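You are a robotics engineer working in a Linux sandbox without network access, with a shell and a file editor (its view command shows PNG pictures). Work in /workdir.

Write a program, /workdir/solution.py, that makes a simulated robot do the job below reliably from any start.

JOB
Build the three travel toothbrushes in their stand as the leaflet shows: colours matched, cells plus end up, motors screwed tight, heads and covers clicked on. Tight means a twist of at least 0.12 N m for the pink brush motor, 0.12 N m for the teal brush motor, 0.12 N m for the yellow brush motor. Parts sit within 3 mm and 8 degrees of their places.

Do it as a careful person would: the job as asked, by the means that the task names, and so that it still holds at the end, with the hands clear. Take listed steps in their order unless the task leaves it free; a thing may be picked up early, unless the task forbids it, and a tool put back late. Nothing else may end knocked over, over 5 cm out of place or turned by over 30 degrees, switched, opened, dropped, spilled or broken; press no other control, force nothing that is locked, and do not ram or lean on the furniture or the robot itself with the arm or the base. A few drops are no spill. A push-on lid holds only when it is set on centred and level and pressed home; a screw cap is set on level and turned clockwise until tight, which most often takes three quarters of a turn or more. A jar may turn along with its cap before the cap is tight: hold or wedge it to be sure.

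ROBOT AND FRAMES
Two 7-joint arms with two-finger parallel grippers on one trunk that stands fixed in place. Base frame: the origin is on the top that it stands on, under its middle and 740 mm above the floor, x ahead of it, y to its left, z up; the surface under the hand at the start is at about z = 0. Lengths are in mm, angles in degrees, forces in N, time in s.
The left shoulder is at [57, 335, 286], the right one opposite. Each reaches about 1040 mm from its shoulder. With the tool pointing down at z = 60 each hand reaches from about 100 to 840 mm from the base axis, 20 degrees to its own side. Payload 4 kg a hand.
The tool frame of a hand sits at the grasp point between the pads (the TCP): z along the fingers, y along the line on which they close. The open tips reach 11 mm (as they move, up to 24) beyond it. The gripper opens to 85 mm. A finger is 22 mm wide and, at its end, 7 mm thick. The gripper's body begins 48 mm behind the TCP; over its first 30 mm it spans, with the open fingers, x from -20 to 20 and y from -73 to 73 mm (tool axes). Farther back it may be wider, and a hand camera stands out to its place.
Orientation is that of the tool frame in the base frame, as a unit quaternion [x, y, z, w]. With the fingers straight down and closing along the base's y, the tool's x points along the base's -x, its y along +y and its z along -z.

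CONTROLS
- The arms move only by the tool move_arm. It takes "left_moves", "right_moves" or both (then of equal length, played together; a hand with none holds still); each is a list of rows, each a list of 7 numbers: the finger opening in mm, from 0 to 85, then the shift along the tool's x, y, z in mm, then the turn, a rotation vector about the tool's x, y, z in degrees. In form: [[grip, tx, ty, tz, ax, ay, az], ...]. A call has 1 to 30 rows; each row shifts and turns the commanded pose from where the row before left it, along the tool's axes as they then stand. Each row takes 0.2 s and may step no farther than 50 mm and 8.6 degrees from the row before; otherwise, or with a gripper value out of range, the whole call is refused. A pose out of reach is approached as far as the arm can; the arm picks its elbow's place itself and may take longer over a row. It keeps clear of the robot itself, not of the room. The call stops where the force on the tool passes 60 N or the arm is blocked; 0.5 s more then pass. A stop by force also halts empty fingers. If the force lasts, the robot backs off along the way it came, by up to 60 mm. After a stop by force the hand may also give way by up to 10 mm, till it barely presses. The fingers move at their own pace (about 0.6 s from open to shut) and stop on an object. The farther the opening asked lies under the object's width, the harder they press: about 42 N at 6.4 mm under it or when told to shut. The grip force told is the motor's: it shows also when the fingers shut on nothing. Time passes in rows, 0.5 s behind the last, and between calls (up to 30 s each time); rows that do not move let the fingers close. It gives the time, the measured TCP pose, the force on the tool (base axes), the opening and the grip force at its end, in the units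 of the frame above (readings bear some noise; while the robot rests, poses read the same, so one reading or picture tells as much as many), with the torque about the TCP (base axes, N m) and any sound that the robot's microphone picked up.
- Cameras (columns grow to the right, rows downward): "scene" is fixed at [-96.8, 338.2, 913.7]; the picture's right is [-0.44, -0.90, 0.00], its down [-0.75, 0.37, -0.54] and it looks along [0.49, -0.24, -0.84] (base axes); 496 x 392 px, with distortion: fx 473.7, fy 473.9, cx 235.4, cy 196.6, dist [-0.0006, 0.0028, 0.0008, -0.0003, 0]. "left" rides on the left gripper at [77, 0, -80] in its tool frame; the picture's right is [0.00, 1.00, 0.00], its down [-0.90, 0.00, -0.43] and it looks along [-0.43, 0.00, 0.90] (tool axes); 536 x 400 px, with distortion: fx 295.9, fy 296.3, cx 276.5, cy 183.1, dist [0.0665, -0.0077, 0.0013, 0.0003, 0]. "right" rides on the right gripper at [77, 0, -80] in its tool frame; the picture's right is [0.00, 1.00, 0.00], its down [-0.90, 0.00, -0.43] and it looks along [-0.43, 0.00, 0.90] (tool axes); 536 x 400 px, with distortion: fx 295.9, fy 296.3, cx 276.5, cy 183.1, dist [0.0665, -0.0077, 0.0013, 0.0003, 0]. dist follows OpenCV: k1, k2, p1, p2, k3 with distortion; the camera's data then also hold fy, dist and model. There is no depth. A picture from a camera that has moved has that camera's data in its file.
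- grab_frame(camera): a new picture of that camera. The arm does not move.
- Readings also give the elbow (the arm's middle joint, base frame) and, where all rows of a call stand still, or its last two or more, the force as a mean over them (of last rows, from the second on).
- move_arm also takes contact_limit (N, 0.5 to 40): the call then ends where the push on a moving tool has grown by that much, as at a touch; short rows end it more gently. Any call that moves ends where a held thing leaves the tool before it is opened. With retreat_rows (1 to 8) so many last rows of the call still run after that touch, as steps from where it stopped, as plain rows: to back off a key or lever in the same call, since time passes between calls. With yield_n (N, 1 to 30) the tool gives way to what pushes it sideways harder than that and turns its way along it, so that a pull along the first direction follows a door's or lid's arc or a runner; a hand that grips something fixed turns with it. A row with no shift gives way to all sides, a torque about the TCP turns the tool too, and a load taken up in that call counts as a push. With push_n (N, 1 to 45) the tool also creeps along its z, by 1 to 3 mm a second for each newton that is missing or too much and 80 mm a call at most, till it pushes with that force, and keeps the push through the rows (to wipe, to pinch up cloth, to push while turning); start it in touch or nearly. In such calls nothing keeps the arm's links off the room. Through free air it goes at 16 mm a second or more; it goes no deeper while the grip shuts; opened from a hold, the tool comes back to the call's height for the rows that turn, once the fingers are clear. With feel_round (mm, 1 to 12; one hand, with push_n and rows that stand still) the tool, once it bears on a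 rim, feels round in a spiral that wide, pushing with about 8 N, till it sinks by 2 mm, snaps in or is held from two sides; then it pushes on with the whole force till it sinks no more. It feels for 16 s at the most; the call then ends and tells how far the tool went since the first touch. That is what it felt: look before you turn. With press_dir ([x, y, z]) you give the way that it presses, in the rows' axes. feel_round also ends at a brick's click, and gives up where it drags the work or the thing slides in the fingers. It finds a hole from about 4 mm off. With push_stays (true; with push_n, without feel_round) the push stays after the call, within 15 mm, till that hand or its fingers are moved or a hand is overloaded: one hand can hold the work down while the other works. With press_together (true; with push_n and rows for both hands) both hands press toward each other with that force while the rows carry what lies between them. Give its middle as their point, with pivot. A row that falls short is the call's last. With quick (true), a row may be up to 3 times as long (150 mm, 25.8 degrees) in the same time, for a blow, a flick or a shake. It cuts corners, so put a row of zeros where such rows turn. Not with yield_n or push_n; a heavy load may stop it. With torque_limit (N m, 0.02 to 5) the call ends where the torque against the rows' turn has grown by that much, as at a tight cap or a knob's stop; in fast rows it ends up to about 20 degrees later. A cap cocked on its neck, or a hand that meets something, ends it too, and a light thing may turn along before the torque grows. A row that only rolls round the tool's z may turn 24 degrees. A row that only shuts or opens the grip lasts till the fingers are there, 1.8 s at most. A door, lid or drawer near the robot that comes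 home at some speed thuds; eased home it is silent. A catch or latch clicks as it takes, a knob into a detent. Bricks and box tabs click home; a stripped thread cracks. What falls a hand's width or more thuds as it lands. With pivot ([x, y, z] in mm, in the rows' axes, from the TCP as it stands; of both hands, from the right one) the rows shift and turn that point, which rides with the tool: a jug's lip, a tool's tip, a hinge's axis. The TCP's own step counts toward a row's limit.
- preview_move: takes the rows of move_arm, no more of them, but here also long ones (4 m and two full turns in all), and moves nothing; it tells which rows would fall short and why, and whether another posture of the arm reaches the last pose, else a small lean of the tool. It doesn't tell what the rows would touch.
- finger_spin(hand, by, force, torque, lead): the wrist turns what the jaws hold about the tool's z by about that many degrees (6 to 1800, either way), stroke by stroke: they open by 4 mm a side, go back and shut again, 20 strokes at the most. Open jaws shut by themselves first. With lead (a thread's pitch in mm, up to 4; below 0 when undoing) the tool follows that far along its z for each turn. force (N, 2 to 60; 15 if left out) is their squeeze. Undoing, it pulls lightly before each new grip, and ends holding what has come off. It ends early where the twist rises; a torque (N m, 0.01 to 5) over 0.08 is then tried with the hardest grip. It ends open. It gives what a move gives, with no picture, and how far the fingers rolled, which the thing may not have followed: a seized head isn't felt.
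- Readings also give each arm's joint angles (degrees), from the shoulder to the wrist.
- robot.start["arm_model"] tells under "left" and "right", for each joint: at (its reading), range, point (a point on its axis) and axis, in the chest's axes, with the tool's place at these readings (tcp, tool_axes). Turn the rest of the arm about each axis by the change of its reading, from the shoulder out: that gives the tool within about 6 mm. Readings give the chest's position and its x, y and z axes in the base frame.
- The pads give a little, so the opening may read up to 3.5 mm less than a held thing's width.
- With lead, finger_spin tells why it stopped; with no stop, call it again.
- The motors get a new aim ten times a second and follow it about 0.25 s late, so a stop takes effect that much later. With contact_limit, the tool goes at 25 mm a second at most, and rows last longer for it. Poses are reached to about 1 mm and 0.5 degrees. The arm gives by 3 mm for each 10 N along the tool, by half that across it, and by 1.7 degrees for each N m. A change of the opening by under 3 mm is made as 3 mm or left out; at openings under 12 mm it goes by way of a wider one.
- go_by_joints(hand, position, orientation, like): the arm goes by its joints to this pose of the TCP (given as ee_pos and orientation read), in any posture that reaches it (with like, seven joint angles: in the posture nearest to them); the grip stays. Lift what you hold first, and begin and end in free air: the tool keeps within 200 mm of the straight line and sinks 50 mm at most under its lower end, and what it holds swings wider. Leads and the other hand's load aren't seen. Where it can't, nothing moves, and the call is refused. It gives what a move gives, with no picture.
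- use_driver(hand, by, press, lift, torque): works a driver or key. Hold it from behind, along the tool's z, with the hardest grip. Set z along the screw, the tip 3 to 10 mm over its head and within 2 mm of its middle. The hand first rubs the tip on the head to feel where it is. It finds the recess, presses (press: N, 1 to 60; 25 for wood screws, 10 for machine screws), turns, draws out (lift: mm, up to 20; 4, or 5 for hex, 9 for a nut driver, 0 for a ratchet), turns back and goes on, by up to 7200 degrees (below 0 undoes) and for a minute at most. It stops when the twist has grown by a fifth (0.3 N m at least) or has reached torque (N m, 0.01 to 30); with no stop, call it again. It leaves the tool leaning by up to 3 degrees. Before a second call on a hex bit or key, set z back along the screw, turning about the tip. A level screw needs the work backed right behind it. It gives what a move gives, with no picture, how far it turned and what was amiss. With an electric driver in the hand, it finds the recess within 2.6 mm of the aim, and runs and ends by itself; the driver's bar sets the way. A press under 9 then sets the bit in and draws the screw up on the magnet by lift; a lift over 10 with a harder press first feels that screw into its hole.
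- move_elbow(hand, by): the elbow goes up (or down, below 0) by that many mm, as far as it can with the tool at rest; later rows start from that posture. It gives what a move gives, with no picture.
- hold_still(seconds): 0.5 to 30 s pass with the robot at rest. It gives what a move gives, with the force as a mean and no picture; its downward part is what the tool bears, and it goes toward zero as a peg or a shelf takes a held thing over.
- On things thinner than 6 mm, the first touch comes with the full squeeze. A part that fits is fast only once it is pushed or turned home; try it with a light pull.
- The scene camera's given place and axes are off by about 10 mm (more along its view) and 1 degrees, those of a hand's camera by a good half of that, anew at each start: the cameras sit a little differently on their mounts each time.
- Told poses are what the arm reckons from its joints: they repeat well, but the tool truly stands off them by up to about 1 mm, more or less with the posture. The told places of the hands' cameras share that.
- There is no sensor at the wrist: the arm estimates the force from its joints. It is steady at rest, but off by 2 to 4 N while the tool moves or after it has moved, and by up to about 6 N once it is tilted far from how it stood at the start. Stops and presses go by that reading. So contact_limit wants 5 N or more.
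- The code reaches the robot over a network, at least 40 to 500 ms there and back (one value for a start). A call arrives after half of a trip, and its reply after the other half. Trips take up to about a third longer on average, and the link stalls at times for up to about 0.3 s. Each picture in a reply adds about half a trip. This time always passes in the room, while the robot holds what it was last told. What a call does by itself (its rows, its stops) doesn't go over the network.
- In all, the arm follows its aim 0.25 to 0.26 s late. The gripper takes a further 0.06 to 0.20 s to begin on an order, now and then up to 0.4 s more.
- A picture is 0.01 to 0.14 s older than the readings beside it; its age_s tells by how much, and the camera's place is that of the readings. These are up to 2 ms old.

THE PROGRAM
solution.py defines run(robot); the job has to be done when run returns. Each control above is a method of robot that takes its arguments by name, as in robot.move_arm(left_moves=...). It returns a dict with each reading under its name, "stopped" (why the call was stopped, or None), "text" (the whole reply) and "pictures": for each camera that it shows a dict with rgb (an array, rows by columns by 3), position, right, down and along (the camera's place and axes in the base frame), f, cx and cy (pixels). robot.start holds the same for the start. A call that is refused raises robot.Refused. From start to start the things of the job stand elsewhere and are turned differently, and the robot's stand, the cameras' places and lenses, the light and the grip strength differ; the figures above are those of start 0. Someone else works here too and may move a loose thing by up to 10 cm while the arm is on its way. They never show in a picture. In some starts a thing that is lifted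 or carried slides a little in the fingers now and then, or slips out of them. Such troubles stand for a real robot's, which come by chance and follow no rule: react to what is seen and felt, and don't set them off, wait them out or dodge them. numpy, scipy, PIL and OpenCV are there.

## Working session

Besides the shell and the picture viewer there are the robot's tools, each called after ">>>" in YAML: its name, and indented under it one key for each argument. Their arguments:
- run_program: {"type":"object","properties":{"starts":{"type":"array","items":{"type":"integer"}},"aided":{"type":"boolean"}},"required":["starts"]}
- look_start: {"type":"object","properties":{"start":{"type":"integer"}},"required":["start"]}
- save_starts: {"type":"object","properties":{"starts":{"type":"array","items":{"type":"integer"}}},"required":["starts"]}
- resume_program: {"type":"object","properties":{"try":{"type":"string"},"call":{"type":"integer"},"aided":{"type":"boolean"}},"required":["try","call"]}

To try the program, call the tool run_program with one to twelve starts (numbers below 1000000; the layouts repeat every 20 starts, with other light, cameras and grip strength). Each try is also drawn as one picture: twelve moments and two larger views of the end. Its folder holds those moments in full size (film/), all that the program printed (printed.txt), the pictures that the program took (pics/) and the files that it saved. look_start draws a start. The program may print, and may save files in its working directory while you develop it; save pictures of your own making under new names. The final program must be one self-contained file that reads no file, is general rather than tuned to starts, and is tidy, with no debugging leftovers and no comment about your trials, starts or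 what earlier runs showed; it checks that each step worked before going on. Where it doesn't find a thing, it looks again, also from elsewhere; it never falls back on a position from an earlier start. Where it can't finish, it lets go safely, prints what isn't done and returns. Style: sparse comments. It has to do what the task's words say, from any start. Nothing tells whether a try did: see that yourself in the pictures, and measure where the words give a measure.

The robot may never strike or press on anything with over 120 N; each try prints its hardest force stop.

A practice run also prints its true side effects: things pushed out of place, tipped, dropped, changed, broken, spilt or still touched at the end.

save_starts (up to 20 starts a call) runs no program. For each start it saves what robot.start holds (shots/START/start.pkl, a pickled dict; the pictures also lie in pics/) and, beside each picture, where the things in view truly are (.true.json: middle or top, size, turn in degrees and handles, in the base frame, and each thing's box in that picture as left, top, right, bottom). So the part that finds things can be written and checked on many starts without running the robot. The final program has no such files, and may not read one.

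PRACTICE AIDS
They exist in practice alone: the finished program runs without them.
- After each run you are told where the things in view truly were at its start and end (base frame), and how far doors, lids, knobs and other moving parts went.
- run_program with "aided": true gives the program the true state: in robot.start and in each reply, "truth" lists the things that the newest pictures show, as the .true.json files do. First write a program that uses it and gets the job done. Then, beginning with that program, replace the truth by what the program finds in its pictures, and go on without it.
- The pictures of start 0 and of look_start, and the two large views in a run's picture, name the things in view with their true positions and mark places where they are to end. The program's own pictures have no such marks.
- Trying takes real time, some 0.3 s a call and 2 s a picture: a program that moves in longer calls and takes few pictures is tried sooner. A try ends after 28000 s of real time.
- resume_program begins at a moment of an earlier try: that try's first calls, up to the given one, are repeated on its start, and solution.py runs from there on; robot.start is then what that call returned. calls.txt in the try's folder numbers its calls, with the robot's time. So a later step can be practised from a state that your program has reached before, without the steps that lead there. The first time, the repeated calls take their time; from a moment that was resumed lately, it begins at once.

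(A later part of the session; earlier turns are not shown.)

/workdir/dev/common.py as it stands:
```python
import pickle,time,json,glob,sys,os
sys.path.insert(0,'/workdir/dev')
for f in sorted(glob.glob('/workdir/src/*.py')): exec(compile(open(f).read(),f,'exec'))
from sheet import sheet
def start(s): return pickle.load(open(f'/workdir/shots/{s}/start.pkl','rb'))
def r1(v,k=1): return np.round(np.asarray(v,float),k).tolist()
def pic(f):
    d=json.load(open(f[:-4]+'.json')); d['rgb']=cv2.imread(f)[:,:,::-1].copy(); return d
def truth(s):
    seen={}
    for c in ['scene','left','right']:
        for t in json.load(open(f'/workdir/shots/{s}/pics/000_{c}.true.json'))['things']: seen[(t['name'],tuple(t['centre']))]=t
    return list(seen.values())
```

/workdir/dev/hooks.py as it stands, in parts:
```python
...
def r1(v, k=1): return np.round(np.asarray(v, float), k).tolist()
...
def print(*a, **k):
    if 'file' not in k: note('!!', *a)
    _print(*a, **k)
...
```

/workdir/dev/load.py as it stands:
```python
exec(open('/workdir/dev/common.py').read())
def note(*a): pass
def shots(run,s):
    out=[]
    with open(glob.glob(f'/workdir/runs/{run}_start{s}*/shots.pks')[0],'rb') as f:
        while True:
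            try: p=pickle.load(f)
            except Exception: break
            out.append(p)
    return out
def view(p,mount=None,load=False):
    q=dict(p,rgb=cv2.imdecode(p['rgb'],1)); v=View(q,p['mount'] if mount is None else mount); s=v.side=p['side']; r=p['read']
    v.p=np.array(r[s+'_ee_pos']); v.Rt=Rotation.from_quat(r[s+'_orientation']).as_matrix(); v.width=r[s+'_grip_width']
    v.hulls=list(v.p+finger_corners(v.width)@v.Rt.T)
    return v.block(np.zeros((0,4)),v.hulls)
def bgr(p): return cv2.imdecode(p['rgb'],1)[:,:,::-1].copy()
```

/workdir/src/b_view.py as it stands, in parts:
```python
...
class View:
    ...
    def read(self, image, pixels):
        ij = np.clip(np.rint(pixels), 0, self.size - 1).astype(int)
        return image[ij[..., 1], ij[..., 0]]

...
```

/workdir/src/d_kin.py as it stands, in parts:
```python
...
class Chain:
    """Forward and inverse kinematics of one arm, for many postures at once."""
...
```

View /workdir/view/a.png

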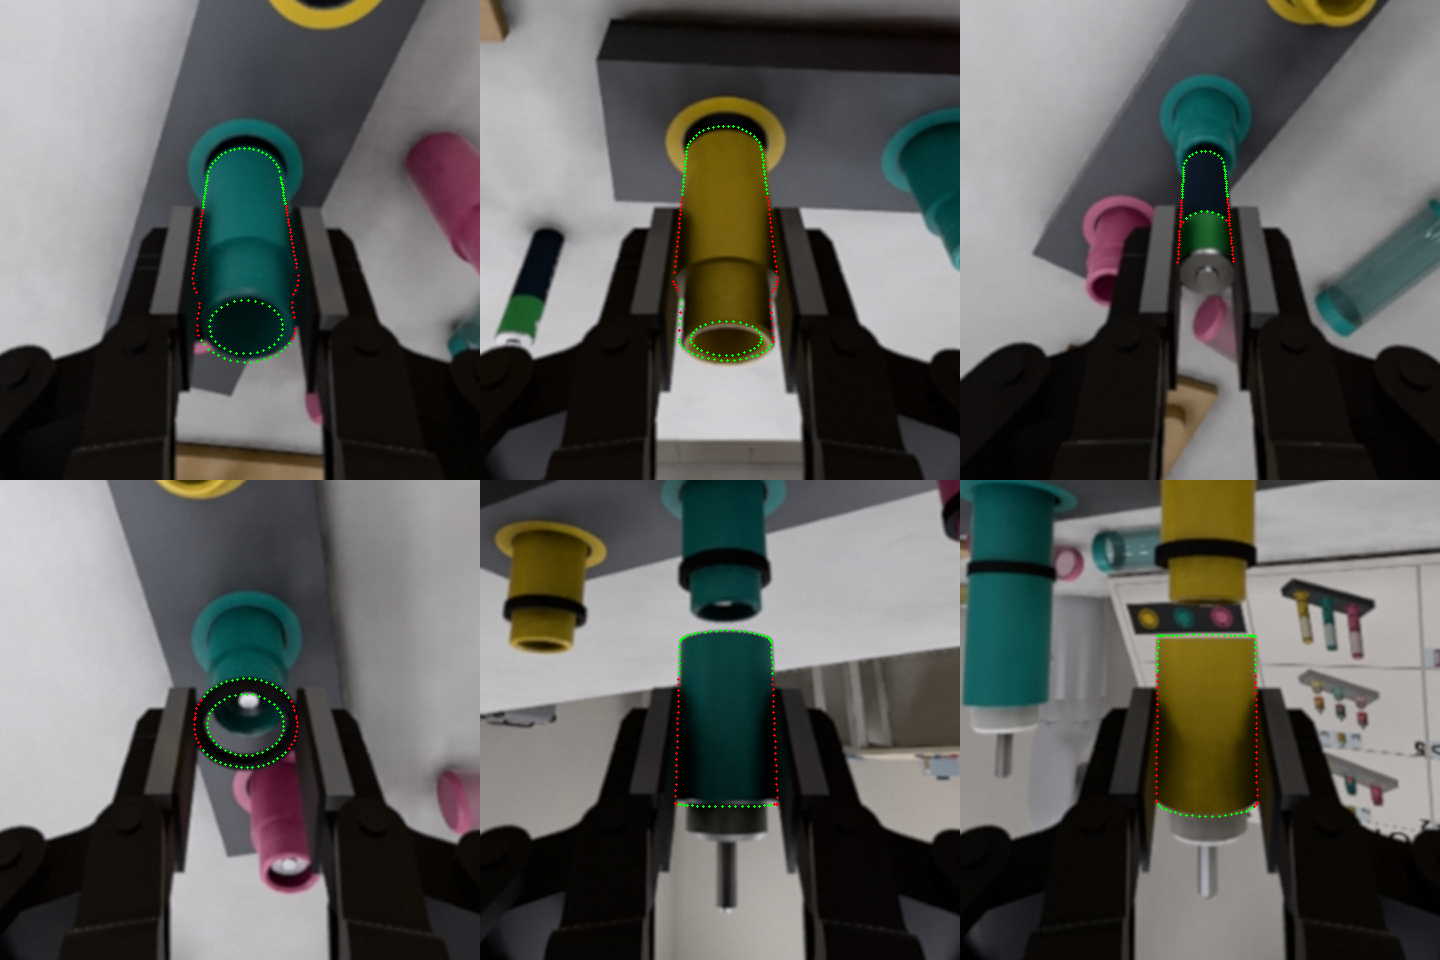

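```bash
cd /workdir; python3 - <<'E'
exec(open('/workdir/dev/load.py').read())
for s in (0,1,2):
    st=start(s)
    print(s,[(sd,r1(Chain(st,sd).signs,0),round(Chain(st,sd).axes[6]@Chain(st,sd).tool[:,2],2)) for sd in ('left','right')])
for s in (0,2,1):
  S=shots('023',s)
  for p in [p for p in S if p['stack'][0]=='screw'][:5]: print(s,p['n'],p['side'],p['read'][p['side']+'_joint angles'],p['read'][p['side']+'_elbow'])
E
grep -h -E "stroke|aim off" runs/023_start{0,2,3,4,5}/log.txt | cut -d']' -f2- | awk '{printf "%s |", $0} NR%2==0{print ""}' | sed 's/  */ /g' | cut -c1-150 | head -30
```

```text
0 [('left', [-1.0, 1.0, 1.0, 1.0, 1.0, 1.0, 1.0], np.float64(1.0)), ('right', [1.0, 1.0, -1.0, 1.0, -1.0, 1.0, -1.0], np.float64(-1.0))]
1 [('left', [-1.0, 1.0, 1.0, 1.0, 1.0, 1.0, 1.0], np.float64(1.0)), ('right', [1.0, 1.0, -1.0, 1.0, -1.0, 1.0, -1.0], np.float64(-1.0))]
2 [('left', [-1.0, 1.0, 1.0, 1.0, 1.0, 1.0, 1.0], np.float64(1.0)), ('right', [1.0, 1.0, -1.0, 1.0, -1.0, 1.0, -1.0], np.float64(-1.0))]
0 529 left [-4.9, 59.5, -73.0, 100.3, 61.1, 70.2, 55.4] [417.1, 371.1, 505.0]
0 537 left [-1.5, 52.4, -62.1, 100.2, 52.8, 61.8, 61.9] [390.0, 348.0, 547.0]
0 546 left [-1.9, 52.7, -62.4, 100.5, 53.1, 61.7, 61.3] [390.9, 349.8, 546.0]
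0 557 left [-1.9, 52.9, -63.1, 100.3, 53.6, 62.4, 61.0] [392.2, 350.0, 543.9]
0 568 left [-1.8, 52.5, -62.2, 100.1, 52.6, 61.8, 61.9] [390.1, 348.9, 547.0]
2 543 left [29.2, 63.2, -52.1, 61.3, 46.8, 74.8, 80.9] [389.1, 155.0, 480.0]
2 555 left [29.8, 62.7, -50.5, 61.1, 45.6, 74.1, 81.6] [385.8, 151.9, 483.0]
2 566 left [30.0, 62.7, -50.7, 60.9, 45.8, 74.5, 81.2] [385.8, 151.0, 483.0]
2 578 left [28.4, 64.8, -56.1, 60.4, 50.3, 76.9, 79.8] [396.9, 156.9, 470.0]
2 641 left [29.4, 71.2, -59.5, 43.5, 54.9, 84.4, 89.9] [409.8, 142.9, 427.0]
1 578 right [78.2, 84.6, 106.3, 79.9, -87.3, 106.8, -175.2] [158.9, 78.0, 319.1]
1 599 right [78.6, 84.6, 106.1, 81.5, -88.0, 106.6, -175.3] [156.0, 78.1, 319.1]
1 611 right [79.5, 80.5, 99.6, 81.1, -82.7, 100.3, -175.1] [148.9, 77.0, 349.1]
1 676 right [74.8, 86.3, 109.0, 89.3, -86.4, 109.1, -175.1] [182.9, 72.0, 307.0]
1 698 right [75.8, 85.7, 108.4, 89.9, -85.4, 108.1, -175.3] [175.9, 74.1, 311.0]
 stroke J7 -107.5 55.3 sunk 1.1 [-2.1, 2.1, 19.7] [0.21, -0.09, 0.06] | aim off [0.6, 0.0, -0.4] [-0.0, 0.0, 0.2] |
 stroke J7 -66.7 61.5 sunk 1.8 [-2.2, 2.0, 12.9] [0.12, -0.13, 0.04] | aim off [-0.1, 0.0, 0.1] [0.1, 0.1, -0.5] |
 stroke J7 -63.5 61.1 sunk 1.7 [-2.3, 1.1, 16.3] [0.18, -0.16, 0.06] | aim off [0.5, -0.6, 0.1] [-0.3, -0.1, 0.2] |
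 stroke J7 -63.6 60.6 sunk 0.9 [-1.3, 3.5, 17.9] [0.09, 0.01, 0.1] | aim off [0.1, -0.4, 0.5] [0.3, 0.2, -0.1] |
 stroke J7 -65.0 61.6 sunk 0.8 [-1.7, 2.5, 17.2] [0.12, -0.14, 0.03] | aim off [0.5, -0.3, 0.4] [0.3, -0.3, 0.1] |
 stroke J7 -63.5 61.4 sunk 0.7 [-2.9, 2.1, 18.6] [0.08, -0.23, 0.05] | aim off [-0.1, -0.4, 0.5] [0.0, -0.2, -0.5] |
 stroke J7 -64.3 62.9 sunk 0.5 [-3.5, 2.4, 19.0] [0.11, -0.26, 0.02] | aim off [0.1, -0.3, 0.2] [-0.0, 0.2, 0.0] |
 stroke J7 -103.9 80.3 sunk 1.4 [-5.9, 0.6, 20.5] [0.08, 0.03, 0.11] | aim off [0.1, 0.1, -0.5] [-0.1, 0.1, 0.0] |
 stroke J7 -54.2 84.2 sunk 1.3 [-5.4, 0.6, 17.6] [0.4, -0.21, 0.07] | aim off [-0.5, -0.2, 0.3] [0.5, 0.1, 0.1] |
 stroke J7 -52.6 83.9 sunk 1.3 [-4.1, -0.1, 15.9] [0.2, -0.3, 0.08] | aim off [-0.3, -0.7, 0.5] [0.5, 0.1, -0.4] |
 stroke J7 -53.0 87.8 sunk 0.9 [-5.5, 1.6, 18.1] [0.21, 0.1, 0.05] | aim off [-0.0, -0.8, 0.5] [-0.0, -0.0, -0.3] |
 stroke J7 -50.0 85.0 sunk 0.6 [-5.7, 1.0, 19.4] [0.06, -0.1, 0.05] | aim off [-0.2, -1.1, 0.6] [0.1, 0.1, -0.0] |
 stroke J7 -49.6 87.1 sunk 0.3 [-4.3, 0.4, 18.3] [0.03, -0.04, -0.01] | aim off [0.5, -1.2, 0.5] [0.3, 0.1, 0.0] |
 stroke J7 -110.9 -175.7 sunk 0.8 [-2.1, -5.3, 17.8] [-0.17, -0.33, 0.04] | aim off [0.2, 0.1, 0.3] [-0.1, -0.1, 83.5] |
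 stroke J7 -45.0 -175.5 sunk 0.6 [-2.5, -4.6, 19.6] [-0.16, 0.08, -0.11] | aim off [0.1, 0.4, 0.4] [-0.2, 0.0, -0.3] |
 stroke J7 -45.1 -175.6 sunk 1.0 [-2.8, -4.1, 18.0] [-0.09, -0.19, 0.02] | aim off [0.5, -0.5, -0.3] [-0.2, -0.1, -0.1] |
 stroke J7 -45.5 -175.4 sunk 0.4 [-3.1, -2.6, 18.9] [-0.19, 0.01, 0.1] | aim off [0.2, 0.2, 0.3] [-0.1, -0.0, 0.1] |
 stroke J7 -108.1 80.4 sunk 1.3 [-1.5, 0.4, 18.6] [0.1, 0.01, -0.11] | aim off [0.0, -0.5, 1.2] [0.1, 0.0, 0.1] |
 stroke J7 -82.0 81.5 sunk 1.3 [-2.1, -0.4, 16.7] [0.32, 0.12, -0.06] | aim off [-0.5, 0.1, 0.6] [-0.0, 0.2, -0.1] |
 stroke J7 -81.4 81.2 sunk 0.9 [-3.5, 2.2, 16.8] [0.11, -0.09, -0.03] | aim off [0.3, -0.6, -0.3] [0.0, 0.2, -0.0] |
 stroke J7 -81.9 79.3 sunk 0.4 [-3.9, 0.2, 18.7] [0.43, -0.29, 0.06] | aim off [-0.9, -0.7, 0.3] [0.1, -0.4, 0.0] |
 stroke J7 -110.4 90.3 sunk 1.3 [-3.0, -3.4, 17.2] [0.18, -0.06, -0.18] | aim off [-0.0, -0.3, -0.1] [-0.1, -0.0, 0.2] |
 stroke J7 -86.3 94.0 sunk 1.0 [-1.7, -0.9, 17.8] [0.16, 0.07, -0.05] | aim off [-0.2, -0.4, -1.2] [-0.2, 0.1, -0.1] |
 stroke J7 -86.7 92.4 sunk 1.3 [-2.9, -1.2, 16.4] [0.2, -0.03, 0.03] | aim off [0.2, 0.4, 0.3] [0.3, 0.1, -0.4] |
 stroke J7 -86.1 93.1 sunk 0.4 [-4.5, -0.2, 20.3] [0.17, 0.01, 0.07] | aim off [-0.6, 0.3, 0.1] [-0.0, 0.3, -0.3] |
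 stroke J7 -111.0 78.8 sunk 1.3 [-4.5, -1.6, 17.5] [0.27, -0.15, -0.02] | aim off [0.0, 0.2, -0.0] [0.1, -0.3, -0.2] |
 stroke J7 -65.7 85.9 sunk 1.2 [-2.5, -0.7, 17.2] [0.28, 0.08, 0.01] | aim off [-0.5, -0.5, -0.7] [0.2, 0.2, -0.4] |
 stroke J7 -63.4 82.4 sunk 1.1 [-1.8, 1.2, 18.2] [0.26, -0.25, -0.11] | aim off [-0.3, 0.1, 0.8] [0.1, 0.3, 0.1] |
 stroke J7 -64.5 84.6 sunk 0.4 [-2.0, 2.1, 17.9] [0.09, -0.08, -0.01] | aim off [0.6, 0.1, -0.1] [-0.0, 0.2, -0.2] |
 stroke J7 -112.5 74.6 sunk 1.3 [-3.8, 5.0, 16.2] [-0.09, 0.21, -0.09] | aim off [0.4, -0.1, 0.1] [0.1, 0.0, -0.1] |
```

```bash
cd /workdir && ls && wc -l src/*.py dev/*.py && cat dev/build.sh && cat src/a_geom.py src/b_view.py
```

```text
__pycache__
dev
pics
runs
shots
solution.py
src
src_old
start0
view
    80 src/a_geom.py
   124 src/b_view.py
   200 src/c_fit.py
    90 src/d_kin.py
    76 src/e_body.py
   339 src/f_find.py
   325 src/g_arm.py
   135 src/h_job.py
   363 src/i_work.py
    53 dev/cal0.py
    13 dev/common.py
    10 dev/data.py
     4 dev/ed.py
    75 dev/hooks.py
    74 dev/lab.py
    51 dev/lib0.py
    16 dev/load.py
    26 dev/meas.py
    15 dev/mont.py
    18 dev/sheet.py
    24 dev/t_col.py
    29 dev/t_find.py
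    24 dev/t_fit.py
    23 dev/t_kin.py
    13 dev/t_slide.py
     8 dev/tab.py
    12 dev/z.py
  2220 total
#!/bin/bash
# usage: build.sh "args of dev_run"
cd /workdir; (cat src/[a-z]*.py dev/hooks.py; echo "def run(robot): dev_run(robot, $1)") > solution.py; python3 -m py_compile solution.py
"""Builds the three travel toothbrushes in their stand, step by step as the leaflet shows.

Lengths are in mm. A pose is a point and a rotation matrix in the base frame.
"""
import itertools
from collections import namedtuple

import cv2
import numpy as np
from scipy.ndimage import map_coordinates
from scipy.optimize import least_squares
from scipy.spatial.distance import cdist
from scipy.spatial.transform import Rotation

UP = np.array([0.0, 0.0, 1.0])
COLOURS = ("pink", "teal", "yellow")


class Trouble(Exception):
    """A step that did not work out."""


def norm(v):
    return np.linalg.norm(v, axis=-1)


def unit(v):
    v = np.asarray(v, float)
    return v / (np.linalg.norm(v, axis=-1, keepdims=True) + 1e-12)


def at(p, z):
    return np.array([p[0], p[1], z], float)


def ramp(x, zero, one):
    return np.clip((x - zero) / (one - zero), 0, 1)


def lattice(*axes):
    return np.stack(np.meshgrid(*axes, indexing="ij"), -1).reshape(-1, len(axes)).astype(float)


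def heading(degrees):
    a = np.radians(degrees)
    return np.stack([np.cos(a), np.sin(a), 0 * a], -1)


def bearing(v):
    return float(np.degrees(np.arctan2(v[1], v[0])))


def turn(axis, degrees):
    return Rotation.from_rotvec(unit(axis) * degrees, degrees=True).as_matrix()


def angle(a, b):
    return float(np.degrees(np.arccos(np.clip(unit(a) @ unit(b), -1, 1))))


def across(axis):
    """Two unit vectors square to the axis and to each other."""
    u = unit(np.cross(UP if abs(axis[2]) < 0.9 else [0.0, 1.0, 0.0], axis))
    return u, np.cross(axis, u)


def hand_frame(yaw, lean=0.0):
    """Fingers down with the camera facing along yaw; a lean tips the fingers that way too."""
    ahead = heading(yaw)
    side = np.cross(UP, ahead)
    return turn(side, -lean) @ np.column_stack([-ahead, side, -UP])


def balls(points, radius):
    points = np.reshape(points, (-1, 3))
    return np.column_stack([points, np.broadcast_to(radius, len(points))])


def rod(a, b, radius):
    return balls(np.linspace(a, b, 2 + int(norm(np.subtract(b, a)) / (0.6 * radius))), radius)


# ---------------------------------------------------------------- pictures

# Mixes of red, green and blue in which a colour's edges stand out.
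CUES = {
    "pink": (1.0, -1.0, 0.0),
    "teal": (-1.0, 0.5, 0.5),
    "yellow": (0.4, 0.6, -1.0),
    "green": (-0.5, 1.0, -0.5),
    "dark": (-0.33, -0.33, -0.33),
}
# The hues at which a colour begins, is full, begins to fade and ends; and its saturation when solid.
TINTS = {
    "pink": ((305, 320, 360, 374), 0.40),
    "teal": ((120, 150, 195, 210), 0.55),
    "yellow": ((39, 44, 62, 70), 0.65),
    "green": ((95, 110, 148, 160), 0.42),
    "wood": ((16, 24, 44, 52), 0.27),
}


class View:
    """A picture with its camera; mount corrects the told camera pose (turn, shift)."""

    def __init__(self, pic, mount=np.zeros(6)):
        self.pic = pic
        self.rgb = pic["rgb"].astype(np.float32)
        self.size = np.array(self.rgb.shape[1::-1])
        u, _, vt = np.linalg.svd(np.column_stack([pic["right"], pic["down"], pic["along"]]))
        self.told = u @ vt
        self.focal = np.array([pic["f"], pic.get("fy", pic["f"])])
        self.centre = np.array([pic["cx"], pic["cy"]])
        self.dist = np.asarray(pic.get("dist", np.zeros(5)), float)
        self.depth = np.full(self.rgb.shape[:2], 1e4, np.float32)
        self.remount(mount)
        sample = self.rgb[::4, ::4].reshape(-1, 3)
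        top = sample.max(1)
        grey = sample[(top - sample.min(1) < 0.25 * top) & (top > 70) & (top < 250)]
        cast = np.median(grey / grey.mean(1, keepdims=True), 0) if len(grey) > 50 else np.ones(3)
        white = cast * max(np.percentile(sample.mean(1), 80), 120)
        self.hsv = cv2.split(cv2.cvtColor((self.rgb / white).astype(np.float32), cv2.COLOR_RGB2HSV))
        self.maps = {}

    def remount(self, mount):
        self.R = self.told @ Rotation.from_rotvec(mount[:3], degrees=True).as_matrix()
        self.eye = np.asarray(self.pic["position"], float) + self.told @ mount[3:]
        return self

    def project(self, points):
        c = (np.asarray(points, float) - self.eye) @ self.R
        depth = np.maximum(c[..., 2], 1.0)
        x, y = c[..., 0] / depth, c[..., 1] / depth
        k1, k2, p1, p2, k3 = self.dist
        r2 = np.minimum(x * x + y * y, 2.0)
        f = 1 + r2 * (k1 + r2 * (k2 + r2 * k3))
        d = np.stack([x * f + 2 * p1 * x * y + p2 * (r2 + 2 * np.minimum(x * x, 2.0)),
                      y * f + p1 * (r2 + 2 * np.minimum(y * y, 2.0)) + 2 * p2 * x * y], -1)
        return d * self.focal + self.centre

    def rays(self, pixels):
        pixels = np.asarray(pixels, float)
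        flat = ((pixels - self.centre) / self.focal).reshape(-1, 1, 2)
        xy = cv2.undistortPoints(flat, np.eye(3), self.dist).reshape(pixels.shape)
        return unit(np.concatenate([xy, np.ones_like(xy[..., :1])], -1) @ self.R.T)

    def read(self, image, pixels):
        ij = np.clip(np.rint(pixels), 0, self.size - 1).astype(int)
        return image[ij[..., 1], ij[..., 0]]

    def sees(self, points, pixels):
        inside = ((pixels > 3) & (pixels < self.size - 4)).all(-1)
        return inside & (norm(points - self.eye) < self.read(self.depth, pixels))

    def block(self, spheres, hulls=(), margin=3):
        """Notes what stands in the way: spheres in the room, and convex bodies right at the camera."""
        self.depth[:] = 1e4
        ahead = (spheres[:, :3] - self.eye) @ self.R[:, 2]
        spheres, ahead = spheres[ahead > spheres[:, 3] + 5], ahead[ahead > spheres[:, 3] + 5]
        far, pixels = norm(spheres[:, :3] - self.eye), self.project(spheres[:, :3])
        size = self.focal[0] * spheres[:, 3] * np.sqrt(far / ahead) / ahead + 2
        for k in np.argsort(-far):
            if (abs(pixels[k] - self.size / 2) < self.size / 2 + size[k]).all():
                cv2.circle(self.depth, tuple(pixels[k].astype(int)), int(size[k]), far[k] - spheres[k, 3], -1)
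        for corners in hulls:
            edge = cv2.convexHull(self.project(corners).astype(np.int32))
            cv2.fillConvexPoly(self.depth, edge, 0)
            cv2.polylines(self.depth, [edge], True, 0, 2 * margin)
        return self

    def cue(self, name):
        if ("cue", name) not in self.maps:
            self.maps["cue", name] = self.rgb @ np.float32(CUES[name])
        return self.maps["cue", name]

    def tint(self, name):
        """How much each pixel has of a colour, from 0 to 1."""
        if name not in self.maps:
            h, s, v = self.hsv
            if name == "dark":
                self.maps[name] = ramp(v, 0.6, 0.25)
            elif name == "black":
                self.maps[name] = ramp(v, 0.36, 0.28)
            else:
                hues, solid = TINTS[name]
                right = np.interp(h, hues, (0, 1, 1, 0), period=360).astype(np.float32)
                self.maps[name] = right * ramp(s, 0.06, solid) * ramp(v, 0.08, 0.16)
        return self.maps[name]


def agreed(views, names, points, share=0.5):
    """How much of these colours points in the room have, in the share of the views that show the least."""
    keys = np.rint(points.reshape(-1, 3) / 1.5).astype(np.int64) @ [1, 4096, 4096 ** 2]
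    _, first, back = np.unique(keys, return_index=True, return_inverse=True)
    spots = points.reshape(-1, 3)[first]
    values = np.full((len(views), len(spots)), np.inf, np.float32)
    for row, view in zip(values, views):
        pixels = view.project(spots)
        seen = view.sees(spots, pixels)
        row[seen] = np.max([view.read(view.tint(name), pixels[seen]) for name in names.split()], 0)
    count = np.isfinite(values).sum(0)
    used = np.arange(len(views))[:, None] < np.ceil(share * count)
    mean = np.where(used, np.sort(values, 0), 0).sum(0) / np.maximum(used.sum(0), 1)
    return (mean * (count >= min(2, len(views))))[back].reshape(points.shape[:-1])
```

```bash
cd /workdir && cat src/c_fit.py src/d_kin.py src/e_body.py
```

```text
# ---------------------------------------------------------------- fitting round parts to pictures

class Shape:
    """A round part as a stack of cones (height, radius, height, radius, cue).

    The cue "own" is the part's colour, "clear" its see-through version, None anything else.
    Rims are further circles to be seen (height, radius, cue, 1 if the cue lies inside or else -1).
    """

    def __init__(self, cones, rims=()):
        self.cones, self.rims = cones, rims
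        self.length = max((c[2] for c in cones), default=0)
        self.radius = max((max(c[1], c[3]) for c in cones if c[4]), default=0)
        self.middle = max((c[2] for c in cones if c[4]), default=0) / 2


SHAPES = {
    "socket": Shape([], [(0, 19.0, "own", 1), (0, 13.85, "own", -1)]),
    "handle": Shape([(0, 11.8, 44, 12.5, "own"), (44, 10.3, 58, 10.3, "own")], [(58, 7.7, "dark", 1)]),
    "cell": Shape([(0, 6.9, 34, 6.9, "dark"), (34, 6.9, 49, 6.9, "green"), (49, 6.9, 50, 6.9, None)]),
    "ring": Shape([(0.6, 13.4, 3.4, 13.4, "dark")], [(2.5, 10.0, "dark", -1)]),
    "motor": Shape([(0, 12.7, 41, 12.7, "own"), (41, 10.1, 49, 10.1, None), (49, 2, 63, 2, None)]),
    "head": Shape([(0, 5.7, 15, 5.8, "own"), (15, 5.8, 38, 3.0, "own"), (38, 3.0, 46, 3.0, None),
                   (46, 8.0, 68, 8.0, None)]),
    "cover": Shape([(0, 12.8, 9, 12.8, "own"), (9, 12.6, 81, 12.6, "clear"), (81, 12.8, 84, 12.8, "own")]),
}


def circle(base, axis, height, radius, count):
    """Points round an axis, and the outward direction at each."""
    u, v = across(axis)
    a = np.linspace(0, 2 * np.pi, count, endpoint=False)[:, None]
    radial = np.cos(a) * u + np.sin(a) * v
    return base + height * axis + radius * radial, radial


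def pierced(eye, points, base, axis, cone):
    """Where the line of sight through each point runs through the cone: in front of it, behind it."""
    h0, r0, h1, r1 = cone[:4]
    d = points - eye
    o = eye - base
    oh, dh = o @ axis, d @ axis
    dh = np.where(abs(dh) < 1e-6, 1e-6, dh)
    op, dp = o - oh * axis, d - dh[:, None] * axis
    ta, tb = (h0 - oh) / dh, (h1 - oh) / dh
    t = np.clip(-(dp @ op) / ((dp * dp).sum(1) + 1e-9), np.minimum(ta, tb), np.maximum(ta, tb))
    radius = r0 + (r1 - r0) * (oh + t * dh - h0) / (h1 - h0)
    hit = norm(op + t[:, None] * dp) < radius + 0.3
    return hit & (t <= 1), hit & (t > 1)


def outline(view, shape, base, axis, spacing=1.5):
    """The pieces of a part's outline: points, their pixels, the normals in the picture, and the cue."""
    pieces = []

    def add(points, along, outward, cue, owner):
        for k, cone in enumerate(shape.cones):
            if k != owner and cone[4] != "clear" and len(points):
                front, behind = pierced(view.eye, points, base, axis, cone)
                keep = ~(front | (behind & (cone[4] in (cue, "green"))))
                points, along, outward = points[keep], along[keep], outward[keep]
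        if len(points):
            p = view.project(points)
            t = unit(view.project(points + 0.1 * along) - p)
            n = np.stack([t[:, 1], -t[:, 0]], 1)
            n *= np.sign((n * (view.project(points + 0.1 * outward) - p)).sum(1))[:, None]
            pieces.append((points, p, n, cue))

    o = view.eye - base
    flat = o - (o @ axis) * axis
    for k, (h0, r0, h1, r1, cue) in enumerate(shape.cones):
        if cue in (None, "clear"):
            continue
        for h, r, end in ((h0, r0, -1), (h1, r1, 1)):
            points, radial = circle(base, axis, h, r, int(2 * np.pi * r / spacing))
            facing = (unit(view.eye - points) * radial).sum(1)
            end_seen = (o @ axis - h) * end > 0
            if end_seen and cue == "green" and end > 0:
                keep, outward = facing > 0.25, -radial
            else:
                keep, outward = (facing < 0 if end_seen else facing > 0), radial
            if not (end_seen and end < 0 and k > 0):
                add(points[keep], np.cross(axis, radial)[keep], outward[keep], cue, k)
        c = (r0 + (r1 - r0) * (o @ axis - h0) / (h1 - h0)) / max(norm(flat), 1e-6)
        if abs(c) < 0.9:
            s = np.linspace(0, 1, max(2, int((h1 - h0) / spacing)) + 2)[1:-1, None]
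            for way in (-1, 1):
                radial = c * unit(flat) + way * np.sqrt(1 - c * c) * np.cross(axis, unit(flat))
                a, b = base + h0 * axis + r0 * radial, base + h1 * axis + r1 * radial
                add(a + s * (b - a), np.tile(b - a, (len(s), 1)) / 50, np.tile(radial, (len(s), 1)), cue, k)
    for h, r, cue, sign in shape.rims:
        if o @ axis > h:
            points, radial = circle(base, axis, h, r, int(2 * np.pi * r / spacing))
            owner = max((k for k, c in enumerate(shape.cones) if c[0] <= h <= c[2] and r < c[1]), default=None)
            add(points, np.cross(axis, radial), sign * radial, cue, owner)
    return pieces


def find_edges(image, pixels, normals, reach):
    """Along each normal, the offset and height of the steepest fall of the image."""
    s = np.arange(-reach - 3.0, reach + 3.01, 0.5)
    q = pixels[:, None] + s[None, :, None] * normals[:, None]
    profile = map_coordinates(image, [q[..., 1], q[..., 0]], order=1, mode="nearest")
    fall, s = profile[:, :-4] - profile[:, 4:], s[2:-2]
    best = (fall * np.where(abs(s) <= reach, 1 - 0.4 * (s / reach) ** 2, 0)).argmax(1)
    height = fall[np.arange(len(best)), best]
    weight = np.clip(fall - 0.5 * height[:, None], 0, None) * (abs(s - s[best][:, None]) <= 2)
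    return (weight * s).sum(1) / (weight.sum(1) + 1e-9), height


class Fit:
    """A part's pose from its outline in some views.

    spread holds how far the first guess may be off: shifts along, then turns about, the axes of
    frame. A seventh unknown is how much blur widens the part in the pictures.
    """

    def __init__(self, views, shape, colour, base, axis, spread, frame=np.eye(3), reach=8.0, pivot=None):
        base, axis = np.array(base, float), unit(axis)
        pivot = shape.middle if pivot is None else pivot
        spread = np.maximum(np.r_[spread, 0.15], 1e-3)
        self.moved, self.match, self.count, self.edges = np.zeros(7), 0.0, 0, []
        while True:
            centre = base + pivot * axis
            rows, gaps, found, self.edges = [], [], [], []
            for view in views:
                for points, pixels, normals, cue in outline(view, shape, base, axis):
                    ok = view.sees(points, pixels)
                    if not ok.any():
                        continue
                    points, normals = points[ok], normals[ok]
                    pixels = pixels[ok]
                    gap, height = find_edges(view.cue(colour if cue == "own" else cue), pixels, normals, reach)
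                    steps = list(frame.T) + [np.cross(np.radians(e), points - centre) for e in frame.T]
                    moves = view.project(np.array([points + 0.01 * d for d in steps])) - pixels
                    rows.append(np.vstack([(moves * normals).sum(2) / 0.01, np.ones(len(gap))]).T)
                    gaps.append(gap - self.moved[6])
                    found.append(height > 8)
                    self.edges.append([view] + [a[found[-1]] for a in (points, pixels + gap[:, None] * normals, normals)])
            if not rows:
                break
            rows, gaps, found = np.vstack(rows), np.concatenate(gaps), np.concatenate(found)
            step = np.zeros(7)
            for scale in (reach, reach / 2, reach / 4, reach / 4):
                weight = 2.0 * found / (1 + ((gaps - rows @ step) / scale) ** 2) ** 2 / max(1, reach / 2)
                normal = rows.T @ (rows * weight[:, None]) + np.diag(spread ** -2)
                step = np.linalg.solve(normal, rows.T @ (weight * gaps) - self.moved / spread ** 2)
            self.moved += step
            axis = Rotation.from_rotvec(frame @ step[3:6], degrees=True).apply(axis)
            base = centre + frame @ step[:3] - pivot * axis
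            self.count = len(gaps)
            self.match = float((found & (abs(gaps - rows @ step) < 0.9)).mean())
            if reach <= 2.0:
                break
            reach = max(2.0, reach * 0.62)
        self.base, self.axis = base, axis


def likeness(views, shape, colour, base, axis):
    """How well the colours in the pictures overlap with those that the part would show, from 0 to 1."""
    scores = []
    for view in views:
        rims = [view.project(np.vstack([circle(base, axis, h0, r0, 20)[0], circle(base, axis, h1, r1, 20)[0]]))
                for h0, r0, h1, r1, _ in shape.cones]
        middle = base + shape.middle * axis
        border = int(4 * view.focal[0] / norm(middle - view.eye)) + 1
        low = np.maximum(np.vstack(rims).min(0).astype(int) - border, 0)
        high = np.minimum(np.vstack(rims).max(0).astype(int) + border + 1, view.size)
        if (high - low < 5).any() or not view.sees(middle, view.project(middle)):
            continue
        window = slice(low[1], high[1]), slice(low[0], high[0])

        def filled(pixels):
            mask = np.zeros((high - low)[::-1], np.uint8)
            return cv2.fillConvexPoly(mask, cv2.convexHull(np.int32((pixels - low) * 16)), 1, 8, 4) > 0

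        drawn = {cue: np.zeros((high - low)[::-1], np.float32) for *_, cue in shape.cones if cue not in (None, "clear")}
        judged = np.zeros((high - low)[::-1], np.uint8)
        level = (view.eye - base) @ axis
        for cone, rim in sorted(zip(shape.cones, rims), key=lambda c: -abs(c[0][0] + c[0][2] - 2 * level)):
            mask = filled(rim)
            judged |= mask
            for cue, image in drawn.items():
                image[mask] = np.maximum(image[mask], 0.5) if cone[4] == "clear" else cone[4] == cue
        for h, r, cue, sign in shape.rims:
            if sign < 0:
                drawn[cue][filled(view.project(circle(base, axis, h, r, 20)[0]))] = 0
        judged = cv2.dilate(judged, cv2.getStructuringElement(cv2.MORPH_ELLIPSE, (2 * border + 1,) * 2)) > 0
        judged &= view.depth[window] > norm(middle - view.eye)
        both = either = 1e-6
        for cue, image in drawn.items():
            seen = view.tint(colour if cue == "own" else cue)[window]
            if cue == "dark":
                seen = seen * (1 - view.tint("green")[window])
            image = cv2.GaussianBlur(image, (0, 0), 0.8)
            both, either = both + np.minimum(image, seen)[judged].sum(), either + np.maximum(image, seen)[judged].sum()
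        scores.append(both / either)
    return float(np.mean(sorted(scores)[len(scores) // 4:])) if scores else 0.0


# ---------------------------------------------------------------- the arms' geometry

def spin(axis, degrees):
    """Rotation matrices about one axis for an array of angles."""
    a = np.radians(degrees)[..., None, None]
    k = np.cross(np.eye(3), axis)
    return np.eye(3) + np.sin(a) * k + (1 - np.cos(a)) * (k @ k)


def zyz(R, flip):
    """Euler angles about z, y, z; flip (1 or -1) is the sign of the middle one."""
    b = flip * np.arccos(np.clip(R[..., 2, 2], -1, 1))
    a = np.arctan2(flip * R[..., 1, 2], flip * R[..., 0, 2])
    c = np.arctan2(flip * R[..., 2, 1], -flip * R[..., 2, 0])
    return np.degrees(np.stack([a, b, c], -1))


class Chain:
    """Forward and inverse kinematics of one arm, for many postures at once."""

    def __init__(self, start, side):
        model = start["arm_model"][side]
        chest, origin = np.array(start["chest axes"]).T, np.array(start["chest position"])
        self.low, self.high = np.array(model["range"], float).T
        self.axes = unit(np.array(model["axis"]) @ chest.T)
        self.points = np.array(model["point"]) @ chest.T + origin
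        u, _, vt = np.linalg.svd(chest @ np.array(model["tool_axes"]).T)
        self.tcp, self.tool = chest @ model["tcp"] + origin, u @ vt
        points, axes, tcp, tool = self.forward(-np.array([model["at"]]))
        self.points, self.axes, self.tcp, self.tool = points[0], axes[0], tcp[0], tool[0]
        self.signs = np.sign([a[1 if k % 2 else 2] for k, a in enumerate(self.axes)])
        self.shoulder = at(self.points[0], self.points[1, 2])
        self.upper, self.fore = np.diff(self.points[1:6:2, 2])
        self.hand = self.tcp[2] - self.points[5, 2]

    def forward(self, q):
        """Points on the joints' axes, the axes, and the tool's pose."""
        R, shift = np.tile(np.eye(3), (len(q), 1, 1)), np.zeros((len(q), 3))
        points, axes = [], []
        for k in range(7):
            points.append(R @ self.points[k] + shift)
            axes.append(R @ self.axes[k])
            R = R @ spin(self.axes[k], q[:, k])
            shift = points[k] - R @ self.points[k]
        return np.stack(points, 1), np.stack(axes, 1), R @ self.tcp + shift, R @ self.tool

    def follow(self, q, p, R, rounds=3):
        """The nearest postures that bring the tool to these poses, and whether they do."""
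        for k in range(rounds + 1):
            points, axes, tcp, tool = self.forward(q)
            miss = np.concatenate([p - tcp, 300 * Rotation.from_matrix(R @ tool.transpose(0, 2, 1)).as_rotvec()], 1)
            if k == rounds:
                return q, norm(miss) < 1.0
            J = np.concatenate([np.cross(axes, tcp[:, None] - points), 300 * axes], 2)
            step = J @ np.linalg.solve(J.transpose(0, 2, 1) @ J + 25 * np.eye(6), miss[..., None])
            q = q + np.degrees(step[..., 0])

    def postures(self, p, R, swivels):
        """Postures for the poses, with the elbow swung from its highest by each swivel; and their poses' numbers."""
        wrist = p - self.hand * R[:, :, 2] - self.shoulder
        reach = norm(wrist)
        fold = (reach ** 2 - self.upper ** 2 - self.fore ** 2) / (2 * self.upper * self.fore)
        pose, swivel = [g.ravel() for g in np.meshgrid(np.nonzero((fold > -0.85) & (fold < 0.985))[0], swivels)]
        if not len(pose):
            return np.zeros((0, 7)), pose
        wrist, reach, bend = wrist[pose], reach[pose, None], np.degrees(np.arccos(fold[pose]))
        line = wrist / reach
        top = unit(UP - line * line[:, 2:])
        a = np.radians(swivel)[:, None]
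        out = np.cos(a) * top + np.sin(a) * np.cross(line, top)
        run = (reach ** 2 + self.upper ** 2 - self.fore ** 2) / (2 * reach)
        z = unit(run * line + np.sqrt(self.upper ** 2 - run ** 2) * out)
        y = self.signs[3] * unit(np.cross(z, line))
        upper = np.stack([np.cross(y, z), y, z], -1)
        fore = upper @ spin(self.axes[3], bend)
        rest = fore.transpose(0, 2, 1) @ R[pose] @ self.tool.T
        q = np.vstack([np.column_stack([zyz(upper, s), bend * self.signs[3], zyz(rest, w)])
                       for s, w in itertools.product((1, -1), repeat=2)]) * self.signs
        pose = np.tile(pose, 4)
        near = self.slack(q) > -4
        if not near.any():
            return q[near], pose[near]
        q, good = self.follow(q[near], p[pose[near]], R[pose[near]])
        good &= self.slack(q) > 0
        return q[good], pose[near][good]

    def slack(self, q):
        return np.minimum(q - self.low, self.high - q).min(-1)


# ---------------------------------------------------------------- the robot's body

CAMERA = np.array([77.0, 0.0, -80.0])
LINK = 50.0
PARKED = np.array([8.0, -5.0, 0.0, 60.0, 0.0, 105.0, 90.0])
MARGINS = np.array([0.0, 1.0, 3.0, 3.0, 4.0, 4.0, 5.0, 5.0, 5.0])


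def tip_reach(width):
    """How far the fingertips stand beyond the TCP."""
    return np.sqrt(57.0 ** 2 - (width / 2 - 5.5) ** 2) - 32.8


def hand_boxes(width):
    """The half of the hand on the tool's +y side, as boxes: low and high x, y and z."""
    tip, y = tip_reach(width), width / 2
    return np.array([
        [(-11, 11), (y, y + 8), (tip - 20, tip)],
        [(-12, 12), (y, y + 15), (tip - 38, tip - 20)],
        [(-14, 14), (y + 3, y + 32), (tip - 60, tip - 38)],
        [(-20, 20), (y + 6, max(66, y + 32)), (-52, tip - 60)],
        [(-20, 20), (0, 73), (-105, -48)],
        [(-40, 40), (0, 45), (-160, -78)],
        [(60, 102), (0, 15), (-112, -72)],
        [(30, 90), (0, 8), (-145, -100)],
        [(0, 90), (0, 46), (-170, -140)],
    ], float)


def finger_corners(width):
    corners = np.array([lattice(*box) for box in hand_boxes(width)[:3]])
    return np.concatenate([corners, corners * [1, -1, 1]])


def mast():
    """The post between the arms."""
    foot = [circle(np.zeros(3), UP, z, 39, 24)[0] for z in (12, 30)]
    plate = lattice(np.linspace(-101, 57, 18), np.linspace(-22, 22, 6), [94])
    return np.vstack([balls(foot, 12.0), balls([0, 0, 55], 42.0), balls(plate, 10.0),
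                      rod((-8, 0, 100), (-200, 0, 900), 22.0)])


def link_points(chain, q):
    """Points along the middle of the upper arm, the forearm and the wrist."""
    points, _, tcp, tool = chain.forward(q)
    joints = [np.broadcast_to(chain.shoulder, tcp.shape), points[:, 3], points[:, 5], tcp - 170 * tool[:, :, 2]]
    return np.concatenate([np.linspace(a, b, n + 1, axis=1)[:, 1:] for a, b, n in zip(joints, joints[1:], (9, 7, 3))], 1)


def hand_gaps(p, R, width, load, spheres, walls, most=40.0):
    """For poses of a hand with its load: the gap to spheres and walls, and its lowest point's height."""
    boxes = hand_boxes(width)
    middles, halves, radii = boxes.mean(2), np.diff(boxes)[..., 0] / 2, MARGINS
    if load is not None:
        held = load.spheres()[::2]
        held[:, 1] = abs(held[:, 1])
        middles, halves = np.vstack([middles, held[:, :3]]), np.vstack([halves, 0 * held[:, :3]])
        radii = np.r_[radii, held[:, 3]]

    def farthest(direction):
        d = direction @ R
        d[:, 1] = abs(d[:, 1])
        return p @ direction + (d @ middles.T + abs(d) @ halves.T + radii).max(1)

    gap = np.min([np.full(len(p), most)] + [offset - farthest(normal) for normal, offset in walls], 0)
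    i, j = np.nonzero(cdist(p - 55 * R[:, :, 2], spheres[:, :3]) - spheres[:, 3] < 150 + most)
    local = np.einsum("nk,nkl->nl", spheres[j, :3] - p[i], R[i]).astype(np.float32)
    local[:, 1] = abs(local[:, 1])
    pairs = np.full(len(i), np.inf, np.float32)
    for middle, half, radius in zip(np.float32(middles), np.float32(halves), np.float32(radii)):
        out = np.maximum(abs(local - middle) - half, 0)
        pairs = np.minimum(pairs, np.sqrt(np.einsum("nk,nk->n", out, out)) - radius)
    np.minimum.at(gap, i, pairs - spheres[j, 3])
    return gap, -farthest(-UP)
```

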